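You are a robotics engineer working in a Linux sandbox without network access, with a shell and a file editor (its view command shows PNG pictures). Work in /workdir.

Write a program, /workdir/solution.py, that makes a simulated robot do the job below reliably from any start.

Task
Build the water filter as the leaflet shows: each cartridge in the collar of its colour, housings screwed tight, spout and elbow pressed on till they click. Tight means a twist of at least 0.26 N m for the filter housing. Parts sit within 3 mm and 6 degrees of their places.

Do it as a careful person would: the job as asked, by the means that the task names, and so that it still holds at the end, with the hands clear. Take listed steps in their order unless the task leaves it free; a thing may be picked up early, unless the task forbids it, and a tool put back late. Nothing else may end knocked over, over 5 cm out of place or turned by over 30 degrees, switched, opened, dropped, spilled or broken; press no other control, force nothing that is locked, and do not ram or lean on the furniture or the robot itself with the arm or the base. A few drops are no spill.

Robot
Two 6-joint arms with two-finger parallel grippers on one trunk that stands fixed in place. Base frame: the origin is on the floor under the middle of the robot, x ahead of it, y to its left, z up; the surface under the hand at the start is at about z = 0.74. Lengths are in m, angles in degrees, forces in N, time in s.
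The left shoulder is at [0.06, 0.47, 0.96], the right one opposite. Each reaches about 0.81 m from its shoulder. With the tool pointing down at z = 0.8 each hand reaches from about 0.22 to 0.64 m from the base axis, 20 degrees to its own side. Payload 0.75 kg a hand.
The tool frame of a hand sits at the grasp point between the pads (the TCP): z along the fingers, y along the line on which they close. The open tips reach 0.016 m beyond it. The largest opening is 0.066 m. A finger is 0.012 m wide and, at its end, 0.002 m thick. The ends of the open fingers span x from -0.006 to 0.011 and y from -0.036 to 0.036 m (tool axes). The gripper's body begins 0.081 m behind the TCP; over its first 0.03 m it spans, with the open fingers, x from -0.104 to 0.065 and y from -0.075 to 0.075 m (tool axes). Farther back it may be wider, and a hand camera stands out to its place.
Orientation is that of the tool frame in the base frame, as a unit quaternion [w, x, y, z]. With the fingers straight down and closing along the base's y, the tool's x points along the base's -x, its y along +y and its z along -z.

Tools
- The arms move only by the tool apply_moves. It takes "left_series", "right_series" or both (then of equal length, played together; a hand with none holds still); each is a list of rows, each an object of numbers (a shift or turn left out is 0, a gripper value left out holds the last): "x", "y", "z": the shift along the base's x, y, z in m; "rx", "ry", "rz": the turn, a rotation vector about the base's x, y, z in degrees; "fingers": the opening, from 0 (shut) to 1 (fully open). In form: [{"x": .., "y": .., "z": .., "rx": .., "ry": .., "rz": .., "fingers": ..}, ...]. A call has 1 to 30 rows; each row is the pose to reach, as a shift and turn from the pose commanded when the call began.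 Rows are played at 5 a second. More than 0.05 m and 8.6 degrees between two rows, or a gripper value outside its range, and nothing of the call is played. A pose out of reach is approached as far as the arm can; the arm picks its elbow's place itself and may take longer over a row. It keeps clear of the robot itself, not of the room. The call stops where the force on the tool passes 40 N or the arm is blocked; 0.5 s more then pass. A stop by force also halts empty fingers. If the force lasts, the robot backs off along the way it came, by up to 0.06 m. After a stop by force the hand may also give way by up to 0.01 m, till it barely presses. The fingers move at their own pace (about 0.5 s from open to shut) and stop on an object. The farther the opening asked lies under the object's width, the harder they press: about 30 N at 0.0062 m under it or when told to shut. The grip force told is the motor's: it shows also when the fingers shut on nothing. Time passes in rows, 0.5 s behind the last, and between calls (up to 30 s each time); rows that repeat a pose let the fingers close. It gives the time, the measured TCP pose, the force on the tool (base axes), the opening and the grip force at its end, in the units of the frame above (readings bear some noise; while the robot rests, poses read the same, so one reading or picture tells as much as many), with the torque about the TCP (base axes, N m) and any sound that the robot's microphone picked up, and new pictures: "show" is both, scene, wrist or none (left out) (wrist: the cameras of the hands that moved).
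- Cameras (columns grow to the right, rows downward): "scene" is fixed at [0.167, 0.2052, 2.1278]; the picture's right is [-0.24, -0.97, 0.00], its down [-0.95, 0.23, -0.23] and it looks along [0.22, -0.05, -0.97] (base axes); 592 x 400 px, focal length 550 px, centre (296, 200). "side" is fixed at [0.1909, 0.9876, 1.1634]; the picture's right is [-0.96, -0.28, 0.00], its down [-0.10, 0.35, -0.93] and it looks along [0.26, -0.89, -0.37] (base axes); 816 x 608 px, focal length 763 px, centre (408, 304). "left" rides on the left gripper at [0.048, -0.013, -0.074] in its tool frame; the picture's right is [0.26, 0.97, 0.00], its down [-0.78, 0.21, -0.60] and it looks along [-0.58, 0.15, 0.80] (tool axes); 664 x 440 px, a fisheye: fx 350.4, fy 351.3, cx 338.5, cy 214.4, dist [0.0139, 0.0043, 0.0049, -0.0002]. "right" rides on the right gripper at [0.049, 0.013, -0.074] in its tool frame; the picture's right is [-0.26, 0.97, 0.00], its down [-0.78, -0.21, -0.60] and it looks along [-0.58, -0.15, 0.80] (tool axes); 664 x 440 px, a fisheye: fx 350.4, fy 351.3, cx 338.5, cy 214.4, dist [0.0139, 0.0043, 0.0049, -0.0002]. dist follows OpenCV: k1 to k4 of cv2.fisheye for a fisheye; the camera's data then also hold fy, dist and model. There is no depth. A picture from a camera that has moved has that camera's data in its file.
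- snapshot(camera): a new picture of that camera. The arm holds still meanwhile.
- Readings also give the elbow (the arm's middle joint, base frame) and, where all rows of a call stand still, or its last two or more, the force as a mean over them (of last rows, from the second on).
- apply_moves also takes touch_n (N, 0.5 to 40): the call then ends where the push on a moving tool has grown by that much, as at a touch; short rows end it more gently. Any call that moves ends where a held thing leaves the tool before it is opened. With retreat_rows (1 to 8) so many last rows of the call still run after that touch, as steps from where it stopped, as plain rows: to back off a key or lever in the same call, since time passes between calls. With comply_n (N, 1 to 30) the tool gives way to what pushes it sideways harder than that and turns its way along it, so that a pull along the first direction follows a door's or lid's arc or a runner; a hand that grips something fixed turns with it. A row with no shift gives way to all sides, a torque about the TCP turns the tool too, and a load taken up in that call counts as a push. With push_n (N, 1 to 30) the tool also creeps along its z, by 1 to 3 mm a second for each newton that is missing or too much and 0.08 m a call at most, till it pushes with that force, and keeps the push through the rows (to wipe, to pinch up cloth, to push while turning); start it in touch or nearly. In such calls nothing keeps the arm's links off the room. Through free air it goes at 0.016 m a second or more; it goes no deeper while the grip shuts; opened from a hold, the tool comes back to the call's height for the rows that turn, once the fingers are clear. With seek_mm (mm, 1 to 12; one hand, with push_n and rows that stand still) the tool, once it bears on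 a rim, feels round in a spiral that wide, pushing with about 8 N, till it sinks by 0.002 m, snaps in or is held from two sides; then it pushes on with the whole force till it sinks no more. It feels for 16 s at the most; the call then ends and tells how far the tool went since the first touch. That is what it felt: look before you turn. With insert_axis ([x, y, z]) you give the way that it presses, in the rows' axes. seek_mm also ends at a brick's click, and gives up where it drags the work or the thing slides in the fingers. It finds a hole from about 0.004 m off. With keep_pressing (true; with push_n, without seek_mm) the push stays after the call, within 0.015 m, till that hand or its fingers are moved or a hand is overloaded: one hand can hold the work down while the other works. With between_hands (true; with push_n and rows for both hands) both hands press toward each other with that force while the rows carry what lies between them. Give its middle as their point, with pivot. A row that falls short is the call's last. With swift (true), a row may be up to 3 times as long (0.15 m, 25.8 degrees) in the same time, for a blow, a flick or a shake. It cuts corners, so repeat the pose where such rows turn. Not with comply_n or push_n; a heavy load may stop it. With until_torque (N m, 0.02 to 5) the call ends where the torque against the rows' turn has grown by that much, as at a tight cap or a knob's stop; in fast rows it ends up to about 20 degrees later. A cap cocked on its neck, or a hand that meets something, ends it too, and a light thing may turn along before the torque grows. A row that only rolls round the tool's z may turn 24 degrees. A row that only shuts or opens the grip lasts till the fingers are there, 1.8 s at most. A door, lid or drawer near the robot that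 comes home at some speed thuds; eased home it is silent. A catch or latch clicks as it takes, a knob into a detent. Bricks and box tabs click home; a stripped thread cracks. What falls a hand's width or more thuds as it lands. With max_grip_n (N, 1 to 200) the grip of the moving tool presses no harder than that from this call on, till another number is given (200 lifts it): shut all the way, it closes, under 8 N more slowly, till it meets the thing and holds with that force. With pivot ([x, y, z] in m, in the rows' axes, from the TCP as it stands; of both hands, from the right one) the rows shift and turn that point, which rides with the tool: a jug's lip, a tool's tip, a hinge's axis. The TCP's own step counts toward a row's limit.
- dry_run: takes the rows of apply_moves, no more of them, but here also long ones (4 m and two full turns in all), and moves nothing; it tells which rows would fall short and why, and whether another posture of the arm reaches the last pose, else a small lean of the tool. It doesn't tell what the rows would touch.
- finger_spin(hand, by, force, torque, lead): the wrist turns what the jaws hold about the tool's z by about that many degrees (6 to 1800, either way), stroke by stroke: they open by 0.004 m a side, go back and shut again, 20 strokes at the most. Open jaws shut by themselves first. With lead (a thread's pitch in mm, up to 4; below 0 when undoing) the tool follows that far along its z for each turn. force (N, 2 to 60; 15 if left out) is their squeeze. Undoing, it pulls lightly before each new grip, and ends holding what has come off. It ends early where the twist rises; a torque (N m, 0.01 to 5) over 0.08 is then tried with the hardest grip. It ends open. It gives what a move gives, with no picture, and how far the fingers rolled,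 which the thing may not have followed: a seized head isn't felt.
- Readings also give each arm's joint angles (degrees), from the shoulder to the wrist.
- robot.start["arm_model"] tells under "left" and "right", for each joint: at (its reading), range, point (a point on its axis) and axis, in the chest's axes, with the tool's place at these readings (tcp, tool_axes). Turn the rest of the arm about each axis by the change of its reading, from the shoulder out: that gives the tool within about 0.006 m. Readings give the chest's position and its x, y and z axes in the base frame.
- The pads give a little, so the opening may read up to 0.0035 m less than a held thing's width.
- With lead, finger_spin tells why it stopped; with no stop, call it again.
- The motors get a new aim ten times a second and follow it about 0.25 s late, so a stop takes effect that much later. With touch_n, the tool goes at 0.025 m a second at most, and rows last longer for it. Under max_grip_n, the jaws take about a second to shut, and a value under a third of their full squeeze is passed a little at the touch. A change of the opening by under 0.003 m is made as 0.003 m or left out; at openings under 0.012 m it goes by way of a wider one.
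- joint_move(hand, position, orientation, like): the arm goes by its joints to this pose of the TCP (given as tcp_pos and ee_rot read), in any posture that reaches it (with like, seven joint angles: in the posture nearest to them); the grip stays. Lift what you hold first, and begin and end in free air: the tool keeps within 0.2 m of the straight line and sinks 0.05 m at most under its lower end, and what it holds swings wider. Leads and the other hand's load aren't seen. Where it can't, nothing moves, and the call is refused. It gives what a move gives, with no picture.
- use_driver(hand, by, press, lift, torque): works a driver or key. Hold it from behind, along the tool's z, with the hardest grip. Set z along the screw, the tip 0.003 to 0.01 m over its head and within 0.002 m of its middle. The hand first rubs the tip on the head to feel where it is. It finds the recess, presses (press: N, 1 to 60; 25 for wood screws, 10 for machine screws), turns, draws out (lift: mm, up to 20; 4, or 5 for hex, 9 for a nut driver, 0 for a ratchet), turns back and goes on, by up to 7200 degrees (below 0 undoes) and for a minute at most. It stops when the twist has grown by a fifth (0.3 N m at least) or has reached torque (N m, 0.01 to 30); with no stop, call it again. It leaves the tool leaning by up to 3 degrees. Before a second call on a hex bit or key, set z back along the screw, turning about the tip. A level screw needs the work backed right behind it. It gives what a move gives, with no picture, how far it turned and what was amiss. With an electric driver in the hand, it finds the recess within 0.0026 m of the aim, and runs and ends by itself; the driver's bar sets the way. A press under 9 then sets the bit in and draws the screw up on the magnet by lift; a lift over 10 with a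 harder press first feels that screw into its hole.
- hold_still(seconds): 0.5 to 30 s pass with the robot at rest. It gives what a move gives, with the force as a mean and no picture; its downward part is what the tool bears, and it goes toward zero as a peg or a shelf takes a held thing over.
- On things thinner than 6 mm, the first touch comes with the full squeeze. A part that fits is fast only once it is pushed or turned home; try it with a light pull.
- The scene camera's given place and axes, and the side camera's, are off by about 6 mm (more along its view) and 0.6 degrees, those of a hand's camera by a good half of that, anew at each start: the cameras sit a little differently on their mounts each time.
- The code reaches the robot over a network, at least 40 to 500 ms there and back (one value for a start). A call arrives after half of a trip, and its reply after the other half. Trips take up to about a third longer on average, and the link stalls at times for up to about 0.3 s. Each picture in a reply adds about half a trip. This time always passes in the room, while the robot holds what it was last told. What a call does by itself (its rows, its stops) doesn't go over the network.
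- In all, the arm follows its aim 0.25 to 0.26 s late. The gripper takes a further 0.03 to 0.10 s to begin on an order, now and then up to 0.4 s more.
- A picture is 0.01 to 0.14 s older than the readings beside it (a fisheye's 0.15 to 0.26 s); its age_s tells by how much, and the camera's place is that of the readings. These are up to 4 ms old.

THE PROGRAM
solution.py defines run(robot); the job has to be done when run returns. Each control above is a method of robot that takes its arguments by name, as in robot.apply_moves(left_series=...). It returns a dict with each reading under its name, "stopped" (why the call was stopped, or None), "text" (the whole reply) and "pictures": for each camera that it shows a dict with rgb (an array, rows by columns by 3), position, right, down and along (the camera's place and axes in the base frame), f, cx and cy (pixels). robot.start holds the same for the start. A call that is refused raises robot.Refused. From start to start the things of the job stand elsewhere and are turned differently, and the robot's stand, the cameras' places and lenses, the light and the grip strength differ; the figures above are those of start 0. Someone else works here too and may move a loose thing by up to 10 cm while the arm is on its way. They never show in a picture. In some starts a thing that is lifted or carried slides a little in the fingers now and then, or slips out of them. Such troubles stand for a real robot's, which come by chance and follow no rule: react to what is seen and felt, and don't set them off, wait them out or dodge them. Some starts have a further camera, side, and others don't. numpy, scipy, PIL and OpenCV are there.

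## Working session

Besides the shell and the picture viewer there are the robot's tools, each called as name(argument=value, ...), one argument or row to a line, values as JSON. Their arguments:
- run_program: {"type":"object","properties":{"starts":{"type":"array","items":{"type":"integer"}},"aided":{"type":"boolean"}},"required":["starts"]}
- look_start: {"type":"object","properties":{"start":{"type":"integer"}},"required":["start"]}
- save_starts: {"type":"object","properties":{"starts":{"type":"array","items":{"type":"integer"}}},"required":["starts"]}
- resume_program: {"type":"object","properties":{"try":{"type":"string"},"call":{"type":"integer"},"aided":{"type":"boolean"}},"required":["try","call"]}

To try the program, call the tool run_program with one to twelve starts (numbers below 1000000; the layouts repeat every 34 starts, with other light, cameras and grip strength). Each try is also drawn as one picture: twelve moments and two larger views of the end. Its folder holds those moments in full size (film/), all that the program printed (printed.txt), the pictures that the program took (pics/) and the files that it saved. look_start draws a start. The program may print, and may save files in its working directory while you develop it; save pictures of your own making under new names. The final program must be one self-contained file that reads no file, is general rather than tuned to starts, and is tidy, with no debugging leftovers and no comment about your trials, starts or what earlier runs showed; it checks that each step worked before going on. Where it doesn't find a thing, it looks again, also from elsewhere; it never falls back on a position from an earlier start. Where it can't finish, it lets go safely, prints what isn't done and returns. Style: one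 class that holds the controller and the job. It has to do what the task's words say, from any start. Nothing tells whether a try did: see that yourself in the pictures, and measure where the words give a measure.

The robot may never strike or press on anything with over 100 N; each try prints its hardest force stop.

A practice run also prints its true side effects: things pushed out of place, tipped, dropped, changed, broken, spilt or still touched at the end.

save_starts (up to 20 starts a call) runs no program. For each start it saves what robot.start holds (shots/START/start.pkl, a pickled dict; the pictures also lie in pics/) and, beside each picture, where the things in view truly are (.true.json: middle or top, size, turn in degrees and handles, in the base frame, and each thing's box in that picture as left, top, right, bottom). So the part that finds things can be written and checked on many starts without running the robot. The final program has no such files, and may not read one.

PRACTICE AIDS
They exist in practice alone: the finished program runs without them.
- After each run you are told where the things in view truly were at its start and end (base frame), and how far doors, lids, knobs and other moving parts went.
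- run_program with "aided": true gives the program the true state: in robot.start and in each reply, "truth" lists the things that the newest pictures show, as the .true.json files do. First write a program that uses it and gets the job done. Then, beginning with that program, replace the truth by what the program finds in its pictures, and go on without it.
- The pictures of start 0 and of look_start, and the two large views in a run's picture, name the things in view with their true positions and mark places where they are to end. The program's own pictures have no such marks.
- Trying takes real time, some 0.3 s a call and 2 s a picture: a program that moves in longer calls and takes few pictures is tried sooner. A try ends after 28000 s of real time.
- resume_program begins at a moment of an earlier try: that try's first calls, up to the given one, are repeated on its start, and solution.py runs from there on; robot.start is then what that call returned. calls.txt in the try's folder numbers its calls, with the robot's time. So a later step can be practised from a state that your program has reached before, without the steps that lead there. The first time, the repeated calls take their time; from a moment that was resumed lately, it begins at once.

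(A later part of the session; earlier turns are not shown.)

```bash
cd /workdir; sed -n 1,380p src/e_ctrl.py
```

```text
# ---------------------------------------------------------------- controller and job

class FilterBuilder:
    """Drives the two arms and builds the water filter with them."""

    def __init__(self, robot):
        self.robot = robot
        self.arms = [SimpleNamespace(hand=hand, errors=np.zeros(15), table_colour=None,
                                     sights=[], tips=[], load=None, hold=None) for hand in SIDES]
        self.clicked = False
        self.note(robot.start)
        for arm in self.arms:
            arm.mount = inv(arm.pose) @ camera_pose(robot.start["pictures"][arm.hand])
            arm.aim = arm.read - droop(arm.read)
        self.active = self.arms[0]
        self.steps = leaflet()
        self.parts = sum(self.steps, [])
        self.base = self.scene = self.scene_pose = self.danger = self.bounds = None
        self.views, self.failed = [], []

    # ------------------------------------------------------------ moving

    def note(self, reply):
        for arm in self.arms:
            axes = Rotation.from_quat(np.roll(reply[arm.hand + "_ee_rot"], -1)).as_matrix()
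            self.note_pose(arm, frame(reply[arm.hand + "_tcp_pos"], axes))
            arm.opening, arm.twist = reply[arm.hand + "_grip_width"], reply[arm.hand + "_moment"][2]
        for sound in re.findall("snap|click|pop", str(reply.get("heard"))):
            self.clicked = sound != "pop"
        return reply

    def note_pose(self, arm, pose):
        arm.read = backward(arm, moved(pose, arm.errors[6:9]))
        arm.pose = forward(arm, arm.read + arm.errors[:6])

    def send(self, arm, rows, **options):
        return self.note(self.robot.apply_moves(**{arm.hand + "_series": rows}, **options))

    def drive(self, arm, aims, opening=None, **options):
        """Command these joint angles in turn; tells whether all was played."""
        commands = [forward(arm, arm.aim)]
        for last, aim in zip([arm.aim] + aims, aims):
            for step in np.linspace(last, aim, int(abs(aim - last).max() / (10 * DEG)) + 2)[1:]:
                commands += line(commands[-1], forward(arm, step), 0.049, 8.5 * DEG)
        fingers = {} if opening is None else {"fingers": min(opening / WIDEST, 1.0)}
        for first in range(0, len(commands) - 1, 30):
            origin, *batch = commands[first:first + 31]
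            ways = [gap(origin, pose) / [1, 1, 1, DEG, DEG, DEG] for pose in batch]
            reply = self.send(arm, [dict(zip(ROW_KEYS, way.tolist()), **fingers) for way in ways], **options)
            if reply["stopped"] or "out of reach" in reply["text"]:
                arm.aim = arm.read - droop(arm.read) / 2
                return False
        arm.aim = aims[-1]
        return True

    def play(self, arm, poses, opening=None, push=None, **options):
        """Take the true tool through these poses, allowing for the errors, droop and friction of the joints.

        A push is given, in newtons downward, wherever the tool may be held back.
        """
        joints, aims = arm.read, []
        lead = np.clip(arm.aim + droop(joints) - joints, -friction(joints), friction(joints))
        for wanted in np.array(follow(arm, joints, poses)) - arm.errors[:6]:
            turning = abs(wanted - joints) > 0.08 * DEG
            lead = np.where(turning, friction(wanted) * np.sign(wanted - joints), lead)
            joints = np.where(turning, wanted, joints)
            aims.append(wanted + lead - droop(wanted) - (push or 0) * give(arm, wanted))
        played = self.drive(arm, aims + aims[-1:], opening, **options)
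        if played and push is None:
            arm.aim = arm.aim + 0.5 * (arm.read - wanted)
        return played

    def go(self, arm, goal, onward, within):
        """Creep up to a pose with every joint turning the way that leads on in this direction.

        What counts is the foot of the held part, if there is one: it has to come within so many millimetres.
        """
        joints, foot = backward(arm, goal), inv(arm.hold) if arm.load else frame(PAD)
        senses = np.where(backward(arm, moved(goal, 0.01 * onward)) - joints < -1e-3, -DEG, DEG)
        limits = UNITS * [within, within, 1.2, 0.8, 0.8, 1.5]
        effects = np.array([gap(goal @ foot, forward(arm, joints + step) @ foot) / limits for step in np.diag(senses)])
        short = [forward(arm, joints - lag * senses) for lag in (0.7, 0.15)]
        for count in range(12):
            if count % 4:
                steps = nnls(np.vstack([effects.T, np.eye(6)]), np.append(miss, np.zeros(6)))[0]
                self.drive(arm, [arm.aim + senses * steps.clip(max=0.5)])
            elif not self.play(arm, line(arm.pose, short[0], 0.02) + short):
                raise RuntimeError(f"the {arm.hand} hand was held up")
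            miss = gap(arm.pose @ foot, goal @ foot) / limits
            if norm(miss) < 1 + 0.05 * count:
                break

    def fly(self, arm, goal, opening=None):
        """Go up, across above everything on the table, and down to the goal."""
        points = np.vstack([finger_points(WIDEST), HAND_BODY])
        if arm.load:
            points = np.vstack([points, apply(inv(arm.hold), skin(arm.load.shape))])
        tops = [apply(pose, skin(shape))[:, 2].max() for shape, pose in self.things(arm.load)]
        floor = max(tops + [TABLE + 0.12]) + 0.025

        def clear(pose):
            return raised(arm, pose, floor - (points @ pose[2, :3]).min())

        def climb(pose):
            steps = [raised(arm, pose, z) for z in np.arange(pose[2, 3], clear(pose)[2, 3], 0.035)]
            return follow(arm, backward(arm, pose), steps + [clear(pose)])

        rise, fall = climb(arm.pose), climb(goal)
        count = int(max(abs(fall[-1] - rise[-1]) / DEG / [3.5, 4, 6, 7, 7, 7])) + 2
        across = [clear(forward(arm, joints)) for joints in np.linspace(rise[-1], fall[-1], count)[1:-1]]
        rise, fall = ([forward(arm, joints) for joints in path] for path in (rise[1:], fall[::-1]))
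        return self.play(arm, rise + across + fall, opening)

    def park(self, arm):
        yaw = SIDES[arm.hand] * 50 * DEG
        spot = frame(shoulder(arm) + 0.3 * level(yaw) + 0.12 * Z, pointing(yaw, 0))
        if not any(norm(gap(arm.pose, spot)[:3]) < 0.04 or self.fly(arm, spot) for _ in range(3)):
            raise RuntimeError(f"the {arm.hand} arm can't be parked")

    def travel(self, arm, goal, opening=None):
        """Bring a hand to a pose, with the other one out of its way."""
        self.active = arm
        self.park(self.arms[arm is self.arms[0]])
        for _ in range(2):
            arrived = self.fly(arm, goal, opening)
            self.check_load(arm)
            if arrived:
                return
        raise RuntimeError(f"the {arm.hand} arm was stopped on its way")

    def set_fingers(self, arm, opening, squeeze=200):
        self.send(arm, [{"fingers": min(opening / WIDEST, 1.0)}], max_grip_n=squeeze)

    def check_load(self, arm):
        part = arm.load
        if part and arm.opening < max(part.widths[0] - 0.004, 0.002):
            part.pose, part.lost, part.mounted, arm.load = arm.pose @ inv(arm.hold), True, False, None
            raise RuntimeError(f"the {part.name} isn't in the fingers")

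    # ------------------------------------------------------------ looking

    def things(self, but=None):
        """Shape and pose of everything whose place is known."""
        known = [(part.shape, part.pose) for part in self.parts if not part.lost and part is not but]
        return known if self.base is None else known + [(BASE + SLAB, self.base)]

    def screens(self, views, point, but):
        """The things that may hide from these views what is near a point."""
        rays = np.vstack([np.linspace(view.pose[:3, 3], point, 20) for view in views])
        return [(shape, pose) for shape, pose in self.things(but) if distance(shape, pose, rays).min() < 0.06]

    def look(self, arm):
        """A view from a hand's camera, with the fingers left out."""
        picture = self.robot.snapshot(camera=arm.hand)["pictures"][arm.hand]
        self.note_pose(arm, camera_pose(picture) @ inv(arm.mount))
        view = make_view(picture, arm.pose @ camera_mount(arm), arm.table_colour)
        arm.table_colour = view.table_colour
        for side, piece in itertools.product((1, -1), FINGER_PIECES):
            cover(view, apply(arm.pose, (piece + Y * arm.opening / 2) * [1, side, 1]))
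        return view

    def viewpoint(self, arm, target, away, roll=0, aside=0, least_tilt=10):
        """A pose from which the hand's camera sees the target clear of the fingers."""
        yaw = heading(target - shoulder(arm)) + aside * DEG
        for extra, tilt in itertools.product((0, 0.05, 0.1, 0.2, 0.3), range(least_tilt, 70, 5)):
            axes = pointing(yaw, tilt * DEG) @ rot(roll * DEG * Z)
            eye = target - (away + extra) * axes @ unit(arm.mount[:3, 2] + 0.7 * Z)
            pose = frame(eye - axes @ arm.mount[:3, 3], axes)
            if reaches(arm, pose) and apply(pose, [PAD, *HAND_BODY])[:, 2].min() > TABLE + 0.17:
                return pose
        raise RuntimeError(f"the {arm.hand} camera can't be brought to bear")

    def inspect(self, target, away=0.27, *posture):
        """A close view of a place, from the nearer hand."""
        arm = min(self.arms, key=lambda arm: norm(target - shoulder(arm)) - 0.12 * (arm is self.active))
        self.travel(arm, self.viewpoint(arm, target, away, *posture), WIDEST)
        self.views.append(self.look(arm))
        return self.views[-1]

    def overview(self):
        """The overhead view with both arms parked, and with all known things left out."""
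        if self.scene is None:
            for arm in self.arms:
                self.park(arm)
            self.scene = self.robot.snapshot(camera="scene")["pictures"]["scene"]
        view = make_view(self.scene, camera_pose(self.scene) if self.scene_pose is None else self.scene_pose)
        for shape, pose in self.things():
            for piece in shape:
                cover(view, apply(pose, skin([piece], spacing=1)))
        return view

    def find_base(self):
        """Find the base, and learn from it the errors of the arms and of the overhead camera."""
        overview = self.overview()
        for target in (None, BENCH + 0.15 * Y, BENCH - 0.25 * Y):
            view = overview if target is None else self.inspect(target, 0.4)
            (_, self.base), = search(view, BASE + SLAB, turns(120), BENCH, BENCH_REACH, margin=0.004, step=0.0025)
            if self.calibrate():
                rests = frame(axes=self.base[:3, :3]) @ spins(np.arange(-2, 2.1, 0.5) * DEG)
                (_, seen), = search(overview, BASE + SLAB, rests, self.base[:3, 3], 0.04, margin=0.004)
                self.scene_pose = moved(overview.pose, gap(seen, self.base)[:3])
                return
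        raise RuntimeError("the base can't be found")

    def calibrate(self):
        """Look at the base with each arm in several postures; tells whether both saw enough of it."""
        for arm in self.arms:
            arm.sights = []
        for arm in self.arms[::-1]:
            for roll, aside, tilt in ((-75, 25, 25), (-70, -30, 35), (0, 0, 5), (70, 30, 30), (75, -20, 15)):
                self.travel(arm, self.viewpoint(arm, self.base[:3, 3], 0.27, roll, aside, tilt))
                view = self.look(arm)
                rests = frame(axes=self.base[:3, :3]) @ spins(np.arange(-9, 10, 3) * DEG)
                (_, pose), = search(view, BASE, rests, self.base[:3, 3], 0.06)
                pose, support = fit([view], BASE, pose, [30, 30, 30, 10, 10, 10], spans=(12, 8, 4, 2.5))
                if support > 0.6:
                    arm.sights.append((arm.read, inv(pose) @ view.pose, view))
                    if len(arm.tips) < 3:
                        arm.tips.append(find_fingers(view.picture, arm.mount, arm.opening, arm.table_colour))
                    self.solve_errors()
        self.views = [view for arm in self.arms for _, _, view in arm.sights]
        return all(len(arm.sights) >= 3 for arm in self.arms)

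    def solve_errors(self):
        """Fit the errors of both arms and the place of the base to all sightings."""
        first = self.base

        def misfit(state):
            self.base, terms = moved(first, [*state[30:32] * 0.01, 0], state[32] * DEG * Z), [state]
            for arm, errors in zip(self.arms, state[:30].reshape(2, 15) * ERROR_SPREAD):
                arm.errors = errors
                arm.pose, mount = forward(arm, arm.read + errors[:6]), camera_mount(arm)
                for read, eye, view in arm.sights:
                    view.pose = forward(arm, read + errors[:6]) @ mount
                    terms.append(gap(view.pose, self.base @ eye) / UNITS / np.repeat([0.6, 0.15], 3))
                if arm.tips:
                    terms += [apply(mount, np.median(arm.tips, 0)) / (0.4 * MM)] * 4
            return np.concatenate(terms)

        start = np.concatenate([arm.errors / ERROR_SPREAD for arm in self.arms] + [np.zeros(3)])
        misfit(least_squares(misfit, start, loss="soft_l1", ftol=1e-5).x)

    def match(self, views, part, pose, spread):
        """Fit a part to some views; the spread is that of its place, its height, its tilt and its yaw."""
        middle = apply(pose, part.middle)
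        return fit(views, part.shape, pose, np.repeat(spread, [2, 1, 2, 1]), self.screens(views, middle, part),
                   frame(middle))

    def recognise(self, view, part, rests, centre, reach, strictness=1.0):
        """Search a view for a part near a place on the table, and note its pose if it is there."""
        least_score, least_support = strictness * np.array((0.4, 0.3) if part.shape is SPOUT else (0.15, 0.7))
        for score, start in search(view, part.shape, rests, centre, reach, 2, part.margin):
            pose, support = self.match([view], part, start, (3, 1.5, 0.5, 5))
            if support < 0.7 and part.middle[2] < 0.01:
                pose, support = max((pose, support), self.match([view], part, start, (4, 6, 12, 0)),
                                    key=lambda entry: entry[1] + 0.15 * (entry[0] is pose))
            points = apply(pose, skin(part.shape))
            overlap = max((distance(*thing, points) < 0.002).mean() for thing in self.things(part))
            if score > least_score and support > least_support and overlap < 0.6:
                part.pose, part.lost = pose, False
                return True
        return False

    def leads(self, part):
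        """Views in which to look for a part, each with a place and how far round it to look."""
        if part.pose is not None:
            yield self.views[-1], below(part, part.pose), 0.11
        found = search(self.overview(), part.shape, part.rests, BENCH, BENCH_REACH, 3, part.margin + MM, 0.0025)
        for _, pose in found:
            points, spot = apply(pose, skin(part.shape)), below(part, pose)
            near = sorted(self.views, key=lambda view: norm(view.pose[:3, 3] - spot))
            near = [view for view in near if norm(view.pose[:3, 3] - spot) < 0.38
                    and sample(view.open, project(view, points)).mean() > 0.95]
            for view in near[:2] or [self.inspect(spot)]:
                yield view, spot, 0.02
        for _, pose in found:
            yield self.inspect(below(part, pose), 0.3, 60), below(part, pose), 0.04
        for spot in grid(BENCH, (0.1, 0.4), 0.19).reshape(-1, 3):
            yield self.inspect(spot, 0.32), spot, 0.11

    def find(self, part):
        """Look for a part where it was last, where the overhead view suggests, and then all over the bench."""
        if part.pose is not None:
            part.rests, self.scene, self.views = part.any_rests, None, []
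            if self.in_place(self.inspect(apply(part.pose, part.middle).clip(max=TABLE + 0.1)), part):
                return
        for view, centre, reach in self.leads(part):
            if self.recognise(view, part, part.rests, centre, reach):
                if part.shape is not SPOUT:
                    return
                centre = below(part, part.pose)
                views = [view] + [self.inspect(centre, 0.25, side * 85, side * 10, 15) for side in (1, -1)]
                part.pose, support = max((self.match(views, part, moved(part.pose, nearer * (view.pose[:3, 3] - centre)),
                                                     (9, 9, 12, 9)) for nearer in (-0.01, 0.02)), key=lambda entry: entry[1])
                part.lost = support < 0.5
                if not part.lost:
                    return
        raise RuntimeError(f"a {part.name} can't be found")

    def survey(self):
        """Find all parts, and map the room taken by other things: what no camera sees bare table through."""
        for step in (0, 2, 3, 1, 4):
            for part in self.steps[step][::-1]:
                self.find(part)
        places = [part.pose[:2, 3] for part in self.parts if part.shape is not SPOUT]
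        self.bounds = np.min(places, 0) - 0.025, np.max(places, 0) + 0.025
        view = self.overview()
        taken = sample(view.open * (1 - likeness(view, "table")), project(view, ROOM)) > 0.5
        for view in self.views:
            taken &= sample(view.open * likeness(view, "table"), project(view, ROOM)) < 0.99
        chance = taken * (ROOM[..., 0] > self.bounds[0][0] + 0.01) * np.exp((TABLE - ROOM[..., 2]) / 0.07)
        self.danger = np.pad(0.6 * maximum_filter(chance, 3) + 0.4 * maximum_filter(chance, 5), 1)

    def check_base(self, view):
        """Bring the base's pose, and that of all on it, into line with a view."""
        housed = [other.slot for other in self.parts if other.shape is HOUSING and other.mounted]
        built = BASE + [piece for other in self.parts
                        if other.done and not other.fitting and (other.shape is HOUSING or other.slot not in housed)
                        for piece in placed(other.shape, frame([other.slot, 0, other.seat]))]
        screens = [(other.shape, other.pose) for other in self.parts
                   if not other.done and distance(SLAB, self.base, other.pose[:3, 3]) < 0.15]
        pose = frame([*self.base[:2, 3], TABLE], rot(heading(self.base[:3, 0]) * Z))
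        pose, support = fit([view], built, pose, [1.5, 1.5, 1, 0.2, 0.2, 0.4], screens)
        if support < 0.5:
            (score, pose), = search(view, BASE, turns(90), np.append(self.base[:2, 3], TABLE), 0.11)
            pose, support = fit([view], built, pose, [4, 4, 1, 0.2, 0.2, 3], screens)
            if score < 0.3 or support < 0.65:
                return
        for other in self.parts:
            if other.mounted:
                other.pose = pose @ inv(self.base) @ other.pose
        self.base = pose

    def check_hold(self, arm):
        """See how a part lies in the fingers, and where the base is."""
        view, part = self.look(arm), arm.load
        pose, support = fit([view], part.shape, arm.pose @ inv(arm.hold), [2, 1, 2] + [part.slack] * 3,
                            about=arm.pose @ frame(PAD), spans=(16, 8, 4, 2.5))
        if support > 0.4:
            arm.hold = inv(pose) @ arm.pose
        part.pose = arm.pose @ inv(arm.hold)
        self.check_base(view)

    def on_seat(self, part):
        """A part's pose in the frame of its seat."""
        return inv(self.base @ frame([part.slot, 0, part.seat])) @ part.pose

    def in_place(self, view, part):
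        """Tell from a view whether a part stands in its place, though it may not be down yet."""
        self.check_base(view)
        seat = self.base @ frame([part.slot, 0, part.seat])
        part.mounted = False
        if norm(self.on_seat(part)[:2, 3]) < 0.03:
            start = seat @ spins([heading(self.on_seat(part)[:3, 0])])[0]
            if part.fitting:
                (_, start), = search(view, part.shape, turns(120), seat[:3, 3], MM / 2, 1, part.margin, MM)
            heights = (0, 0.005) if part.release > part.seat + 0.002 else (0,)
            pose, support = max((self.match([view], part, moved(start, height * Z), (2, 2, part.slack, 6 * part.fitting))
                                 for height in heights), key=lambda entry: entry[1])
            *aside, up = (inv(seat) @ pose)[:3, 3]
            play = 0.009 if part.shape is SEAL else 0.004
            if support > 0.45 and norm(aside) < play and up < heights[-1] + play:
                part.pose, part.mounted = pose, True
        part.lost = not part.mounted
        return part.mounted

    def check_mounted(self, arm, part):
        view = self.inspect(apply(self.base, [part.slot, 0, 0.09]), 0.23, 0, 0, 30) if part.shape is SPOUT else self.look(arm)
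        if not self.in_place(view, part):
            raise RuntimeError(f"the {part.name} isn't in its place")

    # ------------------------------------------------------------ planning

    def crowding(self, points, but, least, plenty):
        """For each set of points, how badly it comes near anything; infinite if nearer than the least room."""
        cells = np.round((points - ROOM[0, 0, 0]) / 0.01).astype(int)[..., [2, 0, 1]] + 1
        cells = np.clip(cells, 0, np.subtract(self.danger.shape, 1))
        cost = 8 * self.danger[tuple(np.moveaxis(cells, -1, 0))].max(-1)
```

```bash
cd /workdir; sed -n 381,760p src/e_ctrl.py
```

```text
        for shape, pose in self.things(but):
            corners = apply(pose, skin(shape))
            near = ((points > corners.min(0) - plenty) & (points < corners.max(0) + plenty)).all(-1)
            room = np.full(near.shape, plenty)
            room[near] = distance(shape, pose, points[near])
            cost += np.where(room.min(-1) < least, np.inf, 3 * ramp(room.min(-1), plenty, least) ** 2)
        return cost

    def costs(self, part, poses, grips, rise=0.02):
        """How awkward it is to hold a part in these poses, by arm, hold and pose; infinite where it can't be."""
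        tools = (poses @ grips[:, None]).reshape(-1, 4, 4)
        fingers = finger_points(part.opening)
        tips, headroom = ((tools[:, 2, :3] @ points.T).min(1) + tools[:, 2, 3] - TABLE for points in (fingers, HAND_BODY))
        table = np.full((2, len(tools)), np.inf)
        for arm, row in zip(self.arms, table):
            able = (headroom > 0.008) & (tips > -0.0035)
            for stops in (tools, tools @ BACKED, frame(rise * Z) @ tools):
                able[able] = able.any() and reaches(arm, stops[able])
            if able.any():
                joints = backward(arm, tools[able])
                body = apply_each(tools[able], np.vstack([HAND_BODY, apply(BACKED, HAND_BODY[::2])]))
                body = np.hstack([body, forearm_points(arm, tools[able])])
                front = np.where(body[..., 2] < TRUNK_TOP, body[..., 0], 1).min(1) - TRUNK_FRONT
                row[able] = (np.where(front < 0, np.inf, ramp(front, 0.02, 0))
                             + sum(norm((tools[able] - pose).reshape(-1, 16)) < 0.15 for pose in self.failed)
                             + self.crowding(apply_each(tools[able], fingers), part, 0.001, 0.009)
                             + ramp(tips[able], 0, -0.003)
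                             + self.crowding(body, part, 0.005, 0.025) + ramp(headroom[able], 0.02, 0.008)
                             + 3 * (1 + tools[able, 2, 2]) + joints ** 2 @ [0, 0, 0, 0.2, 0, 0.04])
        return table.reshape(2, len(grips), len(poses))

    def pick_costs(self, part):
        return self.costs(part, part.pose @ part.turns, part.holds)

    def goals(self, part):
        """The poses in the base's frame in which a part may be let go."""
        return frame([part.slot, 0, part.release]) @ (spins(STUB_YAWS) if part.fitting else TURNS)

    def goal_costs(self, part, grips):
        costs = self.costs(part, self.base @ self.goals(part), grips, part.entry - part.release + 0.015)
        if part.fitting:        # best held by its socket, and set on the right way round at once
            costs += 0.5 * abs(STUB_YAWS) + (STUB_YAWS != 0) + 150 * (apply_each(grips, PAD[None])[..., 2] - 0.02)
        return costs

    def free_spot(self, part, grips, here, there):
        """The best pose to lay a part down in: its cost, the pose, and the cost of each arm and hold for it.

        "here" and "there" give, by arm and hold, the cost of taking it now and of mounting it afterwards.
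        """
        rests = np.array(part.rests[::6]) if part.shape is SPOUT else TURNS[::2]
        best = np.inf, None, None
        for spot in grid(BENCH, BENCH_REACH, 0.04).reshape(-1, 3):
            points = apply_each(frame(spot) @ rests, skin(part.shape))
            inside = ((points[..., :2] > self.bounds[0]) & (points[..., :2] < self.bounds[1])).all((1, 2))
            if not inside.any() or distance(part.shape, part.pose, spot) < 0.04:
                continue
            crowding = np.where(inside, self.crowding(points, part, 0.01, 0.04), np.inf)
            if crowding.min() + here.min() + there.min() >= best[0]:
                continue
            poses, crowding = frame(spot) @ rests[crowding < np.inf], crowding[crowding < np.inf]
            lying = self.costs(part, poses, part.holds)
            first = here[..., None] + (lying if grips is part.holds else self.costs(part, poses, grips))
            second = (there[..., None] + lying).min((0, 1)).clip(max=50)
            total = crowding + first.min((0, 1)) + (second if part.fitting else second.min())
            if total.min() < best[0]:
                best = total.min(), poses[total.argmin()], first[..., total.argmin()]
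        return best

    def choose(self, parts):
        """Share the places out among equal parts in the easiest way; gives the part to begin with."""
        if len(parts) == 1 or parts[0].fitting:
            return parts[0]
        picks = np.array([self.pick_costs(part).min(2) for part in parts])
        goals = np.array([self.goal_costs(part, part.holds).min(2) for part in parts])
        table = picks[:, None] + goals + [[0.7 * (arm is not self.active)] for arm in self.arms]
        table = np.minimum(table.min((2, 3)), picks.min((1, 2))[:, None].clip(max=50) + goals.min((1, 2)) + RELAY)
        rows = columns = np.arange(len(parts))
        if parts[0].name == parts[1].name:
            rows, columns = linear_sum_assignment(table.clip(max=99))
            for part, slot in zip(parts, [parts[column].slot for column in columns]):
                part.slot = slot
        return parts[table[rows, columns].argmin()]

    def best_stroke(self, part, angle):
        """The arm and hold that turn a mounted part farthest toward an angle, and how far that is."""
        angles = np.linspace(0, angle, int(abs(angle) / (15 * DEG)) + 2)
        poses, grips = part.pose @ spins(angles), (part.turns[:, None] @ part.holds).reshape(-1, 4, 4)
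        grips = grips[grips[:, 2, 2] < -0.55]
        costs = self.costs(part, poses, grips)
        for arm, table in zip(self.arms, costs):
            joints = backward(arm, (poses @ grips[:, None]).reshape(-1, 4, 4)).reshape(*table.shape, 6)
            table[:, 1:][abs(np.diff(joints, axis=1)).max(2) > 40 * DEG] = np.inf
        costs = np.maximum.accumulate(costs, 2)[..., 1:] + 1.2 * np.ceil(angle / angles[1:])
        if costs.min() == np.inf:
            raise RuntimeError(f"no hand can turn the {part.name}")
        side, grip, last = np.unravel_index(costs.argmin(), costs.shape)
        return self.arms[side], grips[grip], (last + 1) / (len(angles) - 1)

    # ------------------------------------------------------------ handling

    def take(self, arm, part, hold):
        """Look at a part from close by and grip it."""
        planned = part.pose @ hold
        self.failed.append(planned)
        self.travel(arm, planned @ BACKED, WIDEST if part.fitting else part.opening)
        if part.mounted:
            self.check_base(self.look(arm))
        else:
            part.lost, spot = True, below(part, part.pose)
            if not self.recognise(self.look(arm), part, [moved(part.pose, -spot)], spot, 0.012, 0.8):
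                raise RuntimeError(f"the {part.name} isn't where it was")
        tool = part.pose @ hold
        ground = min(TABLE, apply(part.pose, skin(part.shape))[:, 2].min() - MM * (part.shape is SEAL))
        tool = moved(tool, max(ground - apply(tool, finger_points(part.opening))[:, 2].min(), 0) * Z)
        if norm(gap(planned, tool) / UNITS) > 12:
            raise RuntimeError(f"the {part.name} has shifted")
        if part.fitting:
            self.set_fingers(arm, part.opening)
        self.go(arm, tool, tool[:3, 2], 1 if part.mounted else 1.6)
        self.set_fingers(arm, 0, part.squeeze)
        held = inv(part.pose) @ arm.pose
        arm.load, arm.hold = part, held @ frame(apply(inv(held) @ hold, PAD)[1] * Y)
        if not part.widths[0] < arm.opening < part.widths[1]:
            self.let_go(arm)
            part.lost = True
            raise RuntimeError(f"the fingers didn't close on the {part.name}")
        self.failed.pop()

    def let_go(self, arm, sway=False):
        """Open the fingers and back away; a sway frees a part on a peg that clings to one of them."""
        part, pose = arm.load, arm.pose
        part.pose, arm.load = pose @ inv(arm.hold), None
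        self.set_fingers(arm, WIDEST if sway else part.opening)
        swaying = [pose @ frame(0.006 * side * Y) for side in (1, 1, 0, -1, -1, 0) if sway]
        self.play(arm, swaying + line(pose, pose @ BACKED, 0.015))

    def pick(self, part, picks, totals):
        side, grip = np.unravel_index(totals.argmin(), totals.shape)
        self.take(self.arms[side], part, part.turns[picks[side, grip].argmin()] @ part.holds[grip])
        return self.arms[side]

    def lay_down(self, arm, pose):
        part = arm.load
        self.travel(arm, moved(pose, 0.02 * Z) @ arm.hold)
        self.check_hold(arm)
        self.play(arm, line(arm.pose, moved(pose, 0.008 * Z) @ arm.hold, 0.008))
        self.play(arm, line(arm.pose, moved(pose, -MM * Z) @ arm.hold, 0.003), push=0)
        self.let_go(arm)
        part.pose = pose

    def fetch(self, part, aside=False):
        """Take a part up to mount it; or else, or if it is only to be put aside, lay it down in a better place."""
        picks = self.pick_costs(part)
        here, there = picks.min(2), self.goal_costs(part, part.holds).min(2)
        direct = np.inf if aside else (here + there).min()
        if not direct < here.min() + there.min() + RELAY:
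            cost, pose, totals = self.free_spot(part, part.holds, here, there.clip(max=50))
            if cost + RELAY < direct:
                return self.lay_down(self.pick(part, picks, totals), pose)
        if direct == np.inf:
            raise RuntimeError(f"no hand can get at the {part.name}")
        return self.pick(part, picks, here + there)

    def in_the_way(self, part):
        """A loose part that lies on this one or leaves no room to grip it."""
        loose = [other for other in self.parts if other is not part and not other.mounted]
        above = np.vstack([apply(part.pose, skin(part.shape)) + z * Z for z in (0.006, 0.012, 0.02, 0.03)])
        room = [distance(other.shape, other.pose, above).min() for other in loose]
        if loose and (min(room) < 0.003 or min(room) < 0.07 and self.pick_costs(part).min() == np.inf):
            return loose[np.argmin(room)]
        return None

    def insert(self, arm):
        """Lower the held part into its place, feeling for the way in, and let go of it there."""
        part, side = arm.load, arm is self.arms[1]
        goal = None

        def tool(height, offset=0):
            return moved(self.base @ goal, (height - part.release) * Z + offset) @ arm.hold

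        for offset in MM * np.array([0 * X, 0 * X, 1.6 * X, -1.6 * X, 1.6 * Y, -1.6 * Y, 3.2 * X, -3.2 * X]):
            if goal is None or norm(gap(arm.pose, tool(part.entry))[:2]) > 0.02:
                costs = self.goal_costs(part, arm.hold[None])[int(side), 0]
                if costs.min() == np.inf:
                    break
                goal = self.goals(part)[costs.argmin()]
                self.travel(arm, tool(part.entry + 0.015))
            else:
                self.play(arm, line(arm.pose, moved(arm.pose, gap(arm.pose, tool(part.entry + 0.012))[2] * Z), 0.01))
            self.check_load(arm)
            self.check_hold(arm)
            if norm(gap(arm.pose, tool(part.entry))[:2]) > 0.02:
                continue
            if part.shape is SEAL:
                self.go(arm, tool(part.release), -Z, 0.6)
                return self.let_go(arm)
            offset = rot(heading(arm.pose[:3, 0]) * Z) @ offset
            self.go(arm, tool(part.entry + 0.004, offset), -Z, 0.7)
            for height, step in ((part.entry - 0.008, 0.003), (part.release - 0.001, 0.008)):
                self.play(arm, line(arm.pose, tool(height, offset), step), push=0)
                self.check_load(arm)
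                if gap(tool(height), arm.pose)[2] > 0.004:
                    break
            else:
                return None if part.fitting else self.let_go(arm, sway=part.release == part.seat)
        raise RuntimeError(f"the {part.name} didn't go in")

    def bed(self, part):
        """Stroke a seal that hangs on its collar's rim down into the collar with the fingertips."""
        for _ in range(4):
            off = self.on_seat(part)
            rim = apply(off, 0.025 * TURNS[:, :3, 1])
            if rim[:, 2].max() < 0.0045:
                return
            inward = 0.06 * rim[rim[:, 2].argmax()] * [-1, -1, 0]
            seat = self.base @ frame([part.slot, 0, part.seat + 0.004] + inward, rot(heading(off[:3, 0]) * Z))
            grips = (TURNS[:, None] @ part.holds).reshape(-1, 4, 4)
            grips = grips[grips[:, :3, 3] @ TURNS[rim[:, 2].argmax(), :3, 1] > 0.023]
            costs = self.costs(part, moved(seat, 0.012 * Z)[None], grips)
            side, grip, _ = np.unravel_index(costs.argmin(), costs.shape)
            arm, last = self.arms[side], seat @ grips[grip]
            over = moved(last, rim[:, 2].max() * Z)
            first = moved(over, self.base[:3, :3] @ (off[:3, 3] * [1, 1, 0] - inward))
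            self.travel(arm, first @ BACKED, 0)
            self.go(arm, moved(first, 0.005 * Z), -Z, 1)
            self.play(arm, [first] + line(first, over, MM) + line(over, last, 0.002), push=0)
            self.play(arm, line(arm.pose, last @ BACKED, 0.015))
            self.set_fingers(arm, WIDEST)
            self.check_mounted(arm, part)
        raise RuntimeError("the seal doesn't lie flat")

    def screw(self, part):
        """Turn a housing stroke by stroke until the twist shows that it is tight."""
        arm, hold, share = self.best_stroke(part, -STROKE)
        self.take(arm, part, hold)
        collar = self.base @ frame([part.slot, 0, 0])
        collar = frame([*collar[:2, 3], part.pose[2, 3]], rot(heading(part.pose[:3, 0]) * Z))
        turned, angle, twists = 0.0, 0.0, None

        def tools(start, end, step, lift=0.0):
            angles = np.linspace(start, end, int(abs(end - start) / step) + 2)[1:]
            return [collar @ frame((lift - min((turned + a) / (2 * np.pi), 2) * PITCH) * Z, rot(-a * Z)) @ hold
                    for a in angles]

        while not twists or (twists[-1] < 0.7 and min(([0] * 4 + twists)[-4:]) < 0.5):
            if turned > 1500 * DEG:
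                self.let_go(arm)
                raise RuntimeError("the housing doesn't get tight")
            if angle > share * STROKE - 2 * DEG:
                self.set_fingers(arm, WIDEST)
                self.play(arm, tools(angle, angle, 1, 0.025) + tools(angle, 0, 8 * DEG, 0.025))
                turned, angle = turned + angle, 0.0
                self.go(arm, tools(0, 0, 1)[0], -Z, 1)
                self.set_fingers(arm, 0)
                self.check_load(arm)
            if twists is not None and (len(twists) < 6 or twists[-1] > 0.4):
                self.play(arm, tools(angle, angle + 2.5 * DEG, 1), push=4)
                angle, twists = angle + 2.5 * DEG, twists + [arm.twist]
            else:
                early = turned + angle < 670 * DEG
                end = min(share * STROKE, 680 * DEG - turned if early else np.inf)
                free = self.play(arm, tools(angle, end, (8 if early else 3) * DEG), push=4, until_torque=0.35)
                reached = -heading((inv(collar) @ arm.pose @ inv(hold))[:3, 0])
                angle, twists = (end, None) if free else (wrap(reached - STROKE / 2) + STROKE / 2, [])
        self.let_go(arm)
        self.check_mounted(arm, part)
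        if self.on_seat(part)[2, 3] > 0.004:
            raise RuntimeError("the housing is tight but not down")

    def press(self, part):
        """Swivel a fitting on its stub until it points the right way, and press it on until it clicks."""
        def yaw():
            return wrap(heading((inv(self.base) @ part.pose)[:3, 0]) - np.pi / 2) + np.pi / 2

        self.clicked, arm = False, self.active
        for _ in range(8):
            if arm.load:
                share = int(abs(yaw()) < 8 * DEG)
            else:
                arm, hold, share = self.best_stroke(part, -yaw())
                self.take(arm, part, hold)
            angles = np.linspace(yaw(), yaw() * (1 - share), int(abs(yaw()) / (7 * DEG)) + 2)[1:]
            poses = list(self.base @ frame([part.slot, 0, part.release]) @ spins(angles) @ arm.hold)
            self.play(arm, poses, push=0)
            if share == 1:
                for force in range(8, 33, 4):
                    self.play(arm, poses[-1:], push=force)
                    if self.clicked:
                        break
                self.play(arm, poses[-1:], push=0)
            self.let_go(arm)
            self.check_mounted(arm, part)
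            if self.clicked and abs(yaw()) < 3.5 * DEG:
                return
        raise RuntimeError(f"the {part.name} doesn't click home")

    # ------------------------------------------------------------ the job

    def advance(self, parts):
        """Make one move toward having these parts mounted."""
        for part in self.parts:
            if part.lost:
                self.find(part)
        part = next((part for part in parts if part.mounted), None) or self.choose(parts)
        if not part.mounted:
            other = self.in_the_way(part)
            arm = self.fetch(other or part, aside=bool(other))
            if not arm:
                return
            self.insert(arm)
            if not part.fitting:
                self.check_mounted(arm, part)
        if part.shape is SEAL:
            self.bed(part)
        if part.shape is HOUSING:
            self.screw(part)
        if part.fitting:
            self.press(part)
        part.done = True

    def empty_hands(self):
        """Lay down on a free spot whatever is still held."""
        for arm in self.arms:
            part = arm.load
            if part and not part.mounted:
                here = np.array([[0 if other is arm else np.inf] for other in self.arms])
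                there = self.goal_costs(part, part.holds).min(2).clip(max=50)
                _, pose, _ = self.free_spot(part, arm.hold[None], here, there)
                self.lay_down(arm, part.pose if pose is None else pose)
            elif part:
                self.let_go(arm)

    def build(self):
        self.find_base()
        self.survey()
        self.assemble()

    def assemble(self):
        for step in self.steps:
            for _ in range(14):
                parts = [part for part in step if not part.done]
                if not parts:
                    break
                try:
                    self.empty_hands()
                    self.advance(parts)
                except (RuntimeError, self.robot.Refused) as trouble:
                    print(f"Trying again: {trouble}.")
            else:
                raise RuntimeError("too many tries")

    def run(self):
        for stage in (self.build, self.empty_hands, lambda: [self.park(arm) for arm in self.arms]):
            try:
                stage()
            except (RuntimeError, self.robot.Refused) as trouble:
                print(f"Stopped: {trouble}.")
        missing = [part.name for part in self.parts if not part.done]
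        print("Not mounted: " + ", ".join(missing) if missing else "The water filter is built.")


def run(robot):
    FilterBuilder(robot).run()
```

```bash
cd /workdir; cat dev/proxy.py; echo ------; cat dev/xs.py; echo ------; cat dev/p1.py; echo -----; cat dev/ed.py; cat dev/s.sh; ls dev
```

```text
import pickle, time, os, sys, copy
np.set_printoptions(precision=1,suppress=True,linewidth=200)
LOGF=open('log.txt','w')
def L(*a): print(re.sub(r'\[ +','[',re.sub(' +',' ',' '.join(map(str,a)))),file=LOGF,flush=True)
_print=print
def print(*a,**k):
    _print(*a,**k)
    if not k: L('!!!',*a); TR.append(a)
    if len(TR)>=MAXT or 'be found' in str(a): raise SystemExit
TR=[]; MAXT=6
NM={'seal':'housing seal','centring ring':'centring ring','housing':'filter housing','elbow':'inlet elbow','yellow cartridge':'sediment cartridge','black cartridge':'carbon cartridge','orange cartridge':'resin cartridge','spout':'swivel spout'}
def shname(sh): return next((n for n,s in [('BASE',BASE),('seal',SEAL),('ring',RING),('housing',HOUSING),('elbow',ELBOW),('spout',SPOUT),*CARTRIDGES.items()] if s is sh),'?')
_fit,_search=fit,search
def fit(views,shape,pose,spread,others=(),about=None,spans=(10,5,2.5),**k):
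    view=views[0]; P,su=_fit(views,shape,pose,spread,others,about,spans,**k); A=frame(pose[:3,3]) if about is None else about
    for view in views: pickle.dump((view.n,shname(shape) if shname(shape)!='?' else shape,pose,P,su,spread,about,spans,[(shname(a),b) for a,b in others]),FITS); FITS.flush()
    L('F',getattr(view,'n',''),shname(shape),'%.2f'%su,gap(np.eye(4),inv(A)@P@inv(pose)@A)/UNITS); return P,su
def search(view,shape,*a,**k):
    t=time.time(); r=_search(view,shape,*a,**k); L('S',getattr(view,'n','scene'),shname(shape),*['%.2f %s'%(s,(p[:2,3]/MM).round()) for s,p in r],'%.1fs'%(time.time()-t)); return r
FITS=open('fits.pkl','wb')
class Proxy:
    def __init__(s,r,n=0): s.r=r; s.start=r.start; s.Refused=r.Refused; s.n=n; s.truth=r.start.get('truth'); s.t0=time.time(); s.tbase=None; s.pic=0
    def __getattr__(s,name):
        def f(**kw):
            s.n+=1; t=time.time(); r=getattr(s.r,name)(**kw); dt=time.time()-t
            if r.get('truth'): s.truth=r['truth']; s.tbase=next((t for t in s.truth if t['name']=='filter base'),s.tbase)
            if name=='snapshot': s.pic+=1; L(f'c[{s.n}] snap',kw['camera'],'%.1fs'%dt); return r
            h=kw.get('hand') or ('left' if 'left_series' in kw else 'right')
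            extra=[l for l in r['text'].split('\n') if not l.startswith(('clock','left_','right_','chest','left joints','right joints','stops so far'))]
            L(f'c[{s.n}]',h[0],len(kw.get(h+'_series',[])),*[v for k,v in kw.items() if 'series' not in k],'t%.0f'%r['clock'],'%.1fs'%dt,np.array(r[h+'_tcp_pos'])*1e3,'F',np.array(r[h+'_contact_force']).round(),'Mz',r[h+'_moment'][2],'w%.1f/%.0f'%(r[h+'_grip_width']*1e3,r[h+'_grip_force']),*(['**']+extra if extra else []))
            return r
        return f
class Dev(FilterBuilder):
    def look(s,arm):
        v=super().look(arm); v.n=s.robot.n; p=dict(v.picture); p['rgb']=cv2.imencode('.png',p['rgb'])[1]
        pickle.dump(dict(picture=p,pose=v.pose,table_colour=v.table_colour,tool=arm.pose,opening=arm.opening,truth=s.robot.truth,base=s.base,hand=arm.hand,read=arm.read,hold=arm.hold),open(f'v{s.robot.n:03d}.pkl','wb')); return v
    def go(s,arm,goal,*o):
        n=s.robot.n; super().go(arm,goal,*o); f=inv(arm.hold) if arm.load else frame(PAD); L('go',s.robot.n-n,gap(goal@f,arm.pose@f)/UNITS)
    def dump(s,full=False):
        d={k:v for k,v in s.__dict__.items() if k!='robot'}
        d['views']=[(v.n,v.pose) for v in s.views]
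        for a in s.arms: a.sights=[(x[0],x[1],None) for x in a.sights]
        if s.danger is not None: d['danger']=s.danger.astype(np.float16)
        pickle.dump(d,open(f'state{s.robot.n:03d}.pkl','wb')); L('STATE',s.robot.n,'real %.0f'%(time.time()-s.robot.t0))
    def true(s,part):
        c=apply(part.pose,part.middle); B=s.robot.tbase
        t=min([t for t in s.robot.truth or [] if NM[part.name]==t['name']],key=lambda t:norm(np.array(t['centre'])-c),default=None)
        if t is None or B is None: return ''
        W=frame([*B['centre'][:2],.74],rot(B['yaw']*DEG*Z)); loc=apply(inv(W),t['centre'])
        return f"true {(loc-[part.slot,0,0])[:2]/MM} foot {t['foot_top_z'][0]*1e3-740:.0f} yaw {t['yaw']-B['yaw']:.0f} tilt {t['tilt']} err {(apply(inv(s.base),c)-loc)/MM} B {B['centre'][:2]} {B['yaw']}"
    def survey(s): s.dump(); super().survey()
    def advance(s,parts): s.dump(); super().advance(parts)
    def find(s,part): super().find(part); L('FOUND',part.name,part.pose[:3,3]/MM,part.pose[:3,2],s.true(part))
    def take(s,arm,part,hold):
        T=part.pose@hold; L('TAKE',part.name,arm.hand,'slot',part.slot,'tilt %.0f'%(np.arccos(-T[2,2].clip(-1,1))/DEG*np.sign(1e-3-T[2,0])),'z%.0f'%(apply(hold,PAD)[2]/MM),(backward(arm,T)/DEG).round()); super().take(arm,part,hold); L('TOOK w%.1f'%(arm.opening/MM),s.true(part))
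    def screw(s,p): s.dump(); super().screw(p)
    def press(s,p): s.dump(); super().press(p)
    def lay_down(s,arm,pose): L('LAY',pose[:3,3]/MM); super().lay_down(arm,pose)
    def in_place(s,view,part):
        try: return super().in_place(view,part)
        finally: L('MOUNT',part.name,part.mounted,gap(frame([part.slot,0,part.seat]),inv(s.base)@part.pose)/UNITS,s.true(part))
def restore(robot,f):
    j=Dev.__new__(Dev); j.__dict__.update(pickle.load(open(f,'rb'))); j.robot=Proxy(robot,int(f[-7:-4])); j.views=[]
    if j.danger is not None: j.danger=j.danger.astype(float)
    for p,q in zip(j.parts,sum(leaflet(),[])):
        keep={k:getattr(p,k) for k in ('pose','lost','mounted','done','slot')}; p.__dict__.update(q.__dict__); p.__dict__.update(keep)
    if 'left_tcp_pos' in robot.start: j.note(robot.start)
    return j
RESUME=None
def run(robot):
    if RESUME:
        j=restore(robot,'/workdir/runs/'+RESUME); j.find_base=lambda:None
        Dev.find_base=lambda s:None; del j.find_base
        if j.danger is not None: Dev.survey=lambda s:None
    else: j=Dev(Proxy(robot))
    try: j.run()
    except SystemExit: j.dump()
    except Exception:
        import traceback; L('!!! CRASH',traceback.format_exc()[-900:]); j.dump()
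    L('END real %.0f'%(time.time()-j.robot.t0))
------

# last step only, with virtual housings
def _assemble(s):
    s.steps=s.steps[-1:]; FilterBuilder.assemble(s)
Dev.assemble=_assemble
def _crowd(s,*a):
    real=s.things
    s.things=lambda but=None: real(but)+[(HOUSING,s.base@frame([x,0,.032])) for x in COLLARS.values()]
    try: return FilterBuilder.crowding(s,*a)
    finally: del s.things
Dev.crowding=_crowd
MAXT=4
------
exec(open('/workdir/dev/lib.py').read())
import os
NM={'seal':'housing seal','centring ring':'centring ring','housing':'filter housing','elbow':'inlet elbow','yellow cartridge':'sediment cartridge','black cartridge':'carbon cartridge','orange cartridge':'resin cartridge','spout':'swivel spout'}
def tilt(T): return int(round(np.arccos(-T[2,2].clip(-1,1))/DEG))*(1 if T[2,0]<=1e-6 else -1)
class Sim(FilterBuilder):
    def __init__(s,n,face):
        s.arms=[SimpleNamespace(hand=h,errors=np.zeros(15),load=None,hold=None) for h in SIDES]; s.active=s.arms[0]
        s.steps=leaflet(); s.parts=sum(s.steps,[]); T=things(n); s.base=tp([t for t in T if t['name']=='filter base'][0]); s.out=[]
        s.robot=SimpleNamespace(Refused=KeyError); s.failed=[]
        for p in s.parts:
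            t=next((t for t in T if t['name']==NM[p.name]),None)
            if t is None: p.pose=s.base@frame([p.slot,0,p.seat]); p.lost=False; p.done=p.mounted=True; p.pose[2,3]-=1; s.out.append('MISSING '+p.name); continue
            T.remove(t); p.lost=False
            p.pose=tp(t) if p.shape is not SPOUT else frame([*t['centre'][:2],TABLE],rot((t['yaw']+180*(face==0))*DEG*Z))@p.rests[72*face]
        pl=[p.pose[:2,3] for p in s.parts if p.shape is not SPOUT]; s.bounds=np.min(pl,0)-.025,np.max(pl,0)+.025
        taken=np.zeros(ROOM.shape[:3],bool)
        for t in T:
            if t['name']!='filter base' and max(t['size'])<.2: taken|=(abs((ROOM-t['centre'])@rot(t['yaw']*DEG*Z))<np.array(t['size'])/2).all(-1)
        c=taken*np.exp((TABLE-ROOM[...,2])/.07); s.danger=np.pad(.6*maximum_filter(c,3)+.4*maximum_filter(c,5),1)
    def take(s,arm,part,hold):
        c=s.costs(part,part.pose[None],hold[None])[int(arm is s.arms[1]),0,0]
        s.out.append(f'{part.name[:2]}:{arm.hand[0]}{tilt(part.pose@hold)}'+(f'({c:.1f})' if c>2 else '')); arm.load=part; arm.hold=hold; s.active=arm
    def lay_down(s,arm,pose): arm.load.pose=pose; arm.load=None; s.out[-1]+='>LAY'
    def insert(s,arm):
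        p=arm.load; c=s.goal_costs(p,arm.hold[None])[int(arm is s.arms[1]),0]; p.pose=s.base@s.goals(p)[c.argmin()]; p.pose[2,3]+=p.seat-p.release; p.mounted=True; arm.load=None
        if c.min()>2+2*(p.shape is SEAL): s.out[-1]+=f'>({c.min():.1f})'
        if p.fitting: s.out[-1]+=f'@{STUB_YAWS[c.argmin()]/DEG:.0f},t{tilt(arm.hold)},z{apply(arm.hold,PAD)[2]/MM:.0f}'
    def look(s,a): pass
    def bed(s,p): pass
    def check_mounted(s,*a): pass
    def screw(s,p): a,h,sh=s.best_stroke(p,-STROKE); s.active=a; s.out[-1]+=f'~{a.hand[0]}{tilt(h)}/{sh*STROKE/DEG:.0f}'
    def press(s,p):
        for k in range(5):
            y=wrap(heading((inv(s.base)@p.pose)[:3,0])-np.pi/2)+np.pi/2+.01
            if abs(y)<.1: return
            a,h,sh=s.best_stroke(p,-y); s.take(a,p,h); a.load=None; s.out[-1]='~'+s.out[-1][3:]+f'z{apply(h,PAD)[2]/MM:.0f}'; p.pose=p.pose@spins([-y*sh])[0]
            if sh==1: return
if __name__=='__main__':
  for n in map(int,sys.argv[1:]):
    t0=time.time(); s=Sim(n%34,n//34)
    try: s.assemble()
    except RuntimeError as e: s.out.append(str(e))
    print(n,'%.0fs'%(time.time()-t0),*(s.out if 'ALL' in os.environ else s.out[next((i for i,o in enumerate(s.out) if o[:2] in('sp','el')),-1):]),flush=True)
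-----
import re
class F:
    def __init__(s,n):
        import glob; s.p=glob.glob(f'/workdir/src/{n}_*.py')[0] if '/' not in n else '/workdir/'+n; s.s=open(s.p).read()
    def __enter__(s): return s
    def __exit__(s,e,*a):
        if e is None: open(s.p,'w').write(s.s)
    def r(s,a,b):
        assert s.s.count(a)==1,(s.s.count(a),a); s.s=s.s.replace(a,b)
    def fn(s,name,new):
        m=re.search(r'^( *)def %s\('%name,s.s,re.M); ind=m.group(1)
        e=re.compile(r'\n+(?= {0,%d}\S)'%len(ind)).search(s.s,m.end()); end=e.start() if e else len(s.s.rstrip('\n'))
        new=new.strip('\n')
        s.s=s.s[:m.start()]+new+s.s[end:] if new else s.s[:m.start()].rstrip('\n')+s.s[end:]
#!/bin/bash
# summary of a run number
cd /workdir; date; for d in runs/$1*; do echo "== $d"; grep -E "^(${2:-TAKE|MOUNT|!!!|LAY|END})|\*\*" $d/log.txt | sed -E 's/ B \[.*//; s/ slot [-0-9.]+//; s/^(TAKE.*z[0-9]+).*/\1/; s/centring //; s/ cartridge//' | cut -c1-${3:-170}; done
a.png
a_geom0.py
b.sh
base0.py
chk.py
col.py
e1.py
e2.py
ed.py
fits.pkl
fits2.pkl
kin0.py
lay.py
lib.py
m0.png
m1.png
mont.py
p1.py
p2.py
proxy.py
reach.py
rect.py
s.sh
scenes.pkl
spout2.pkl
t1.py
t10.py
t11.py
t12.py
t13.py
t14.py
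t15.py
t16.py
t17.py
t18.py
t19.py
t2.py
t20.py
t21.py
t22.py
t23.py
t24.py
t25.py
t3.py
t30.py
t31.py
t32.py
t33.py
t4.py
t5.py
t6.py
t7.py
t8.py
t9.py
tune.py
v.py
v0.py
vc.py
x1.py
x2.py
x3.py
xb.py
xs.py
```

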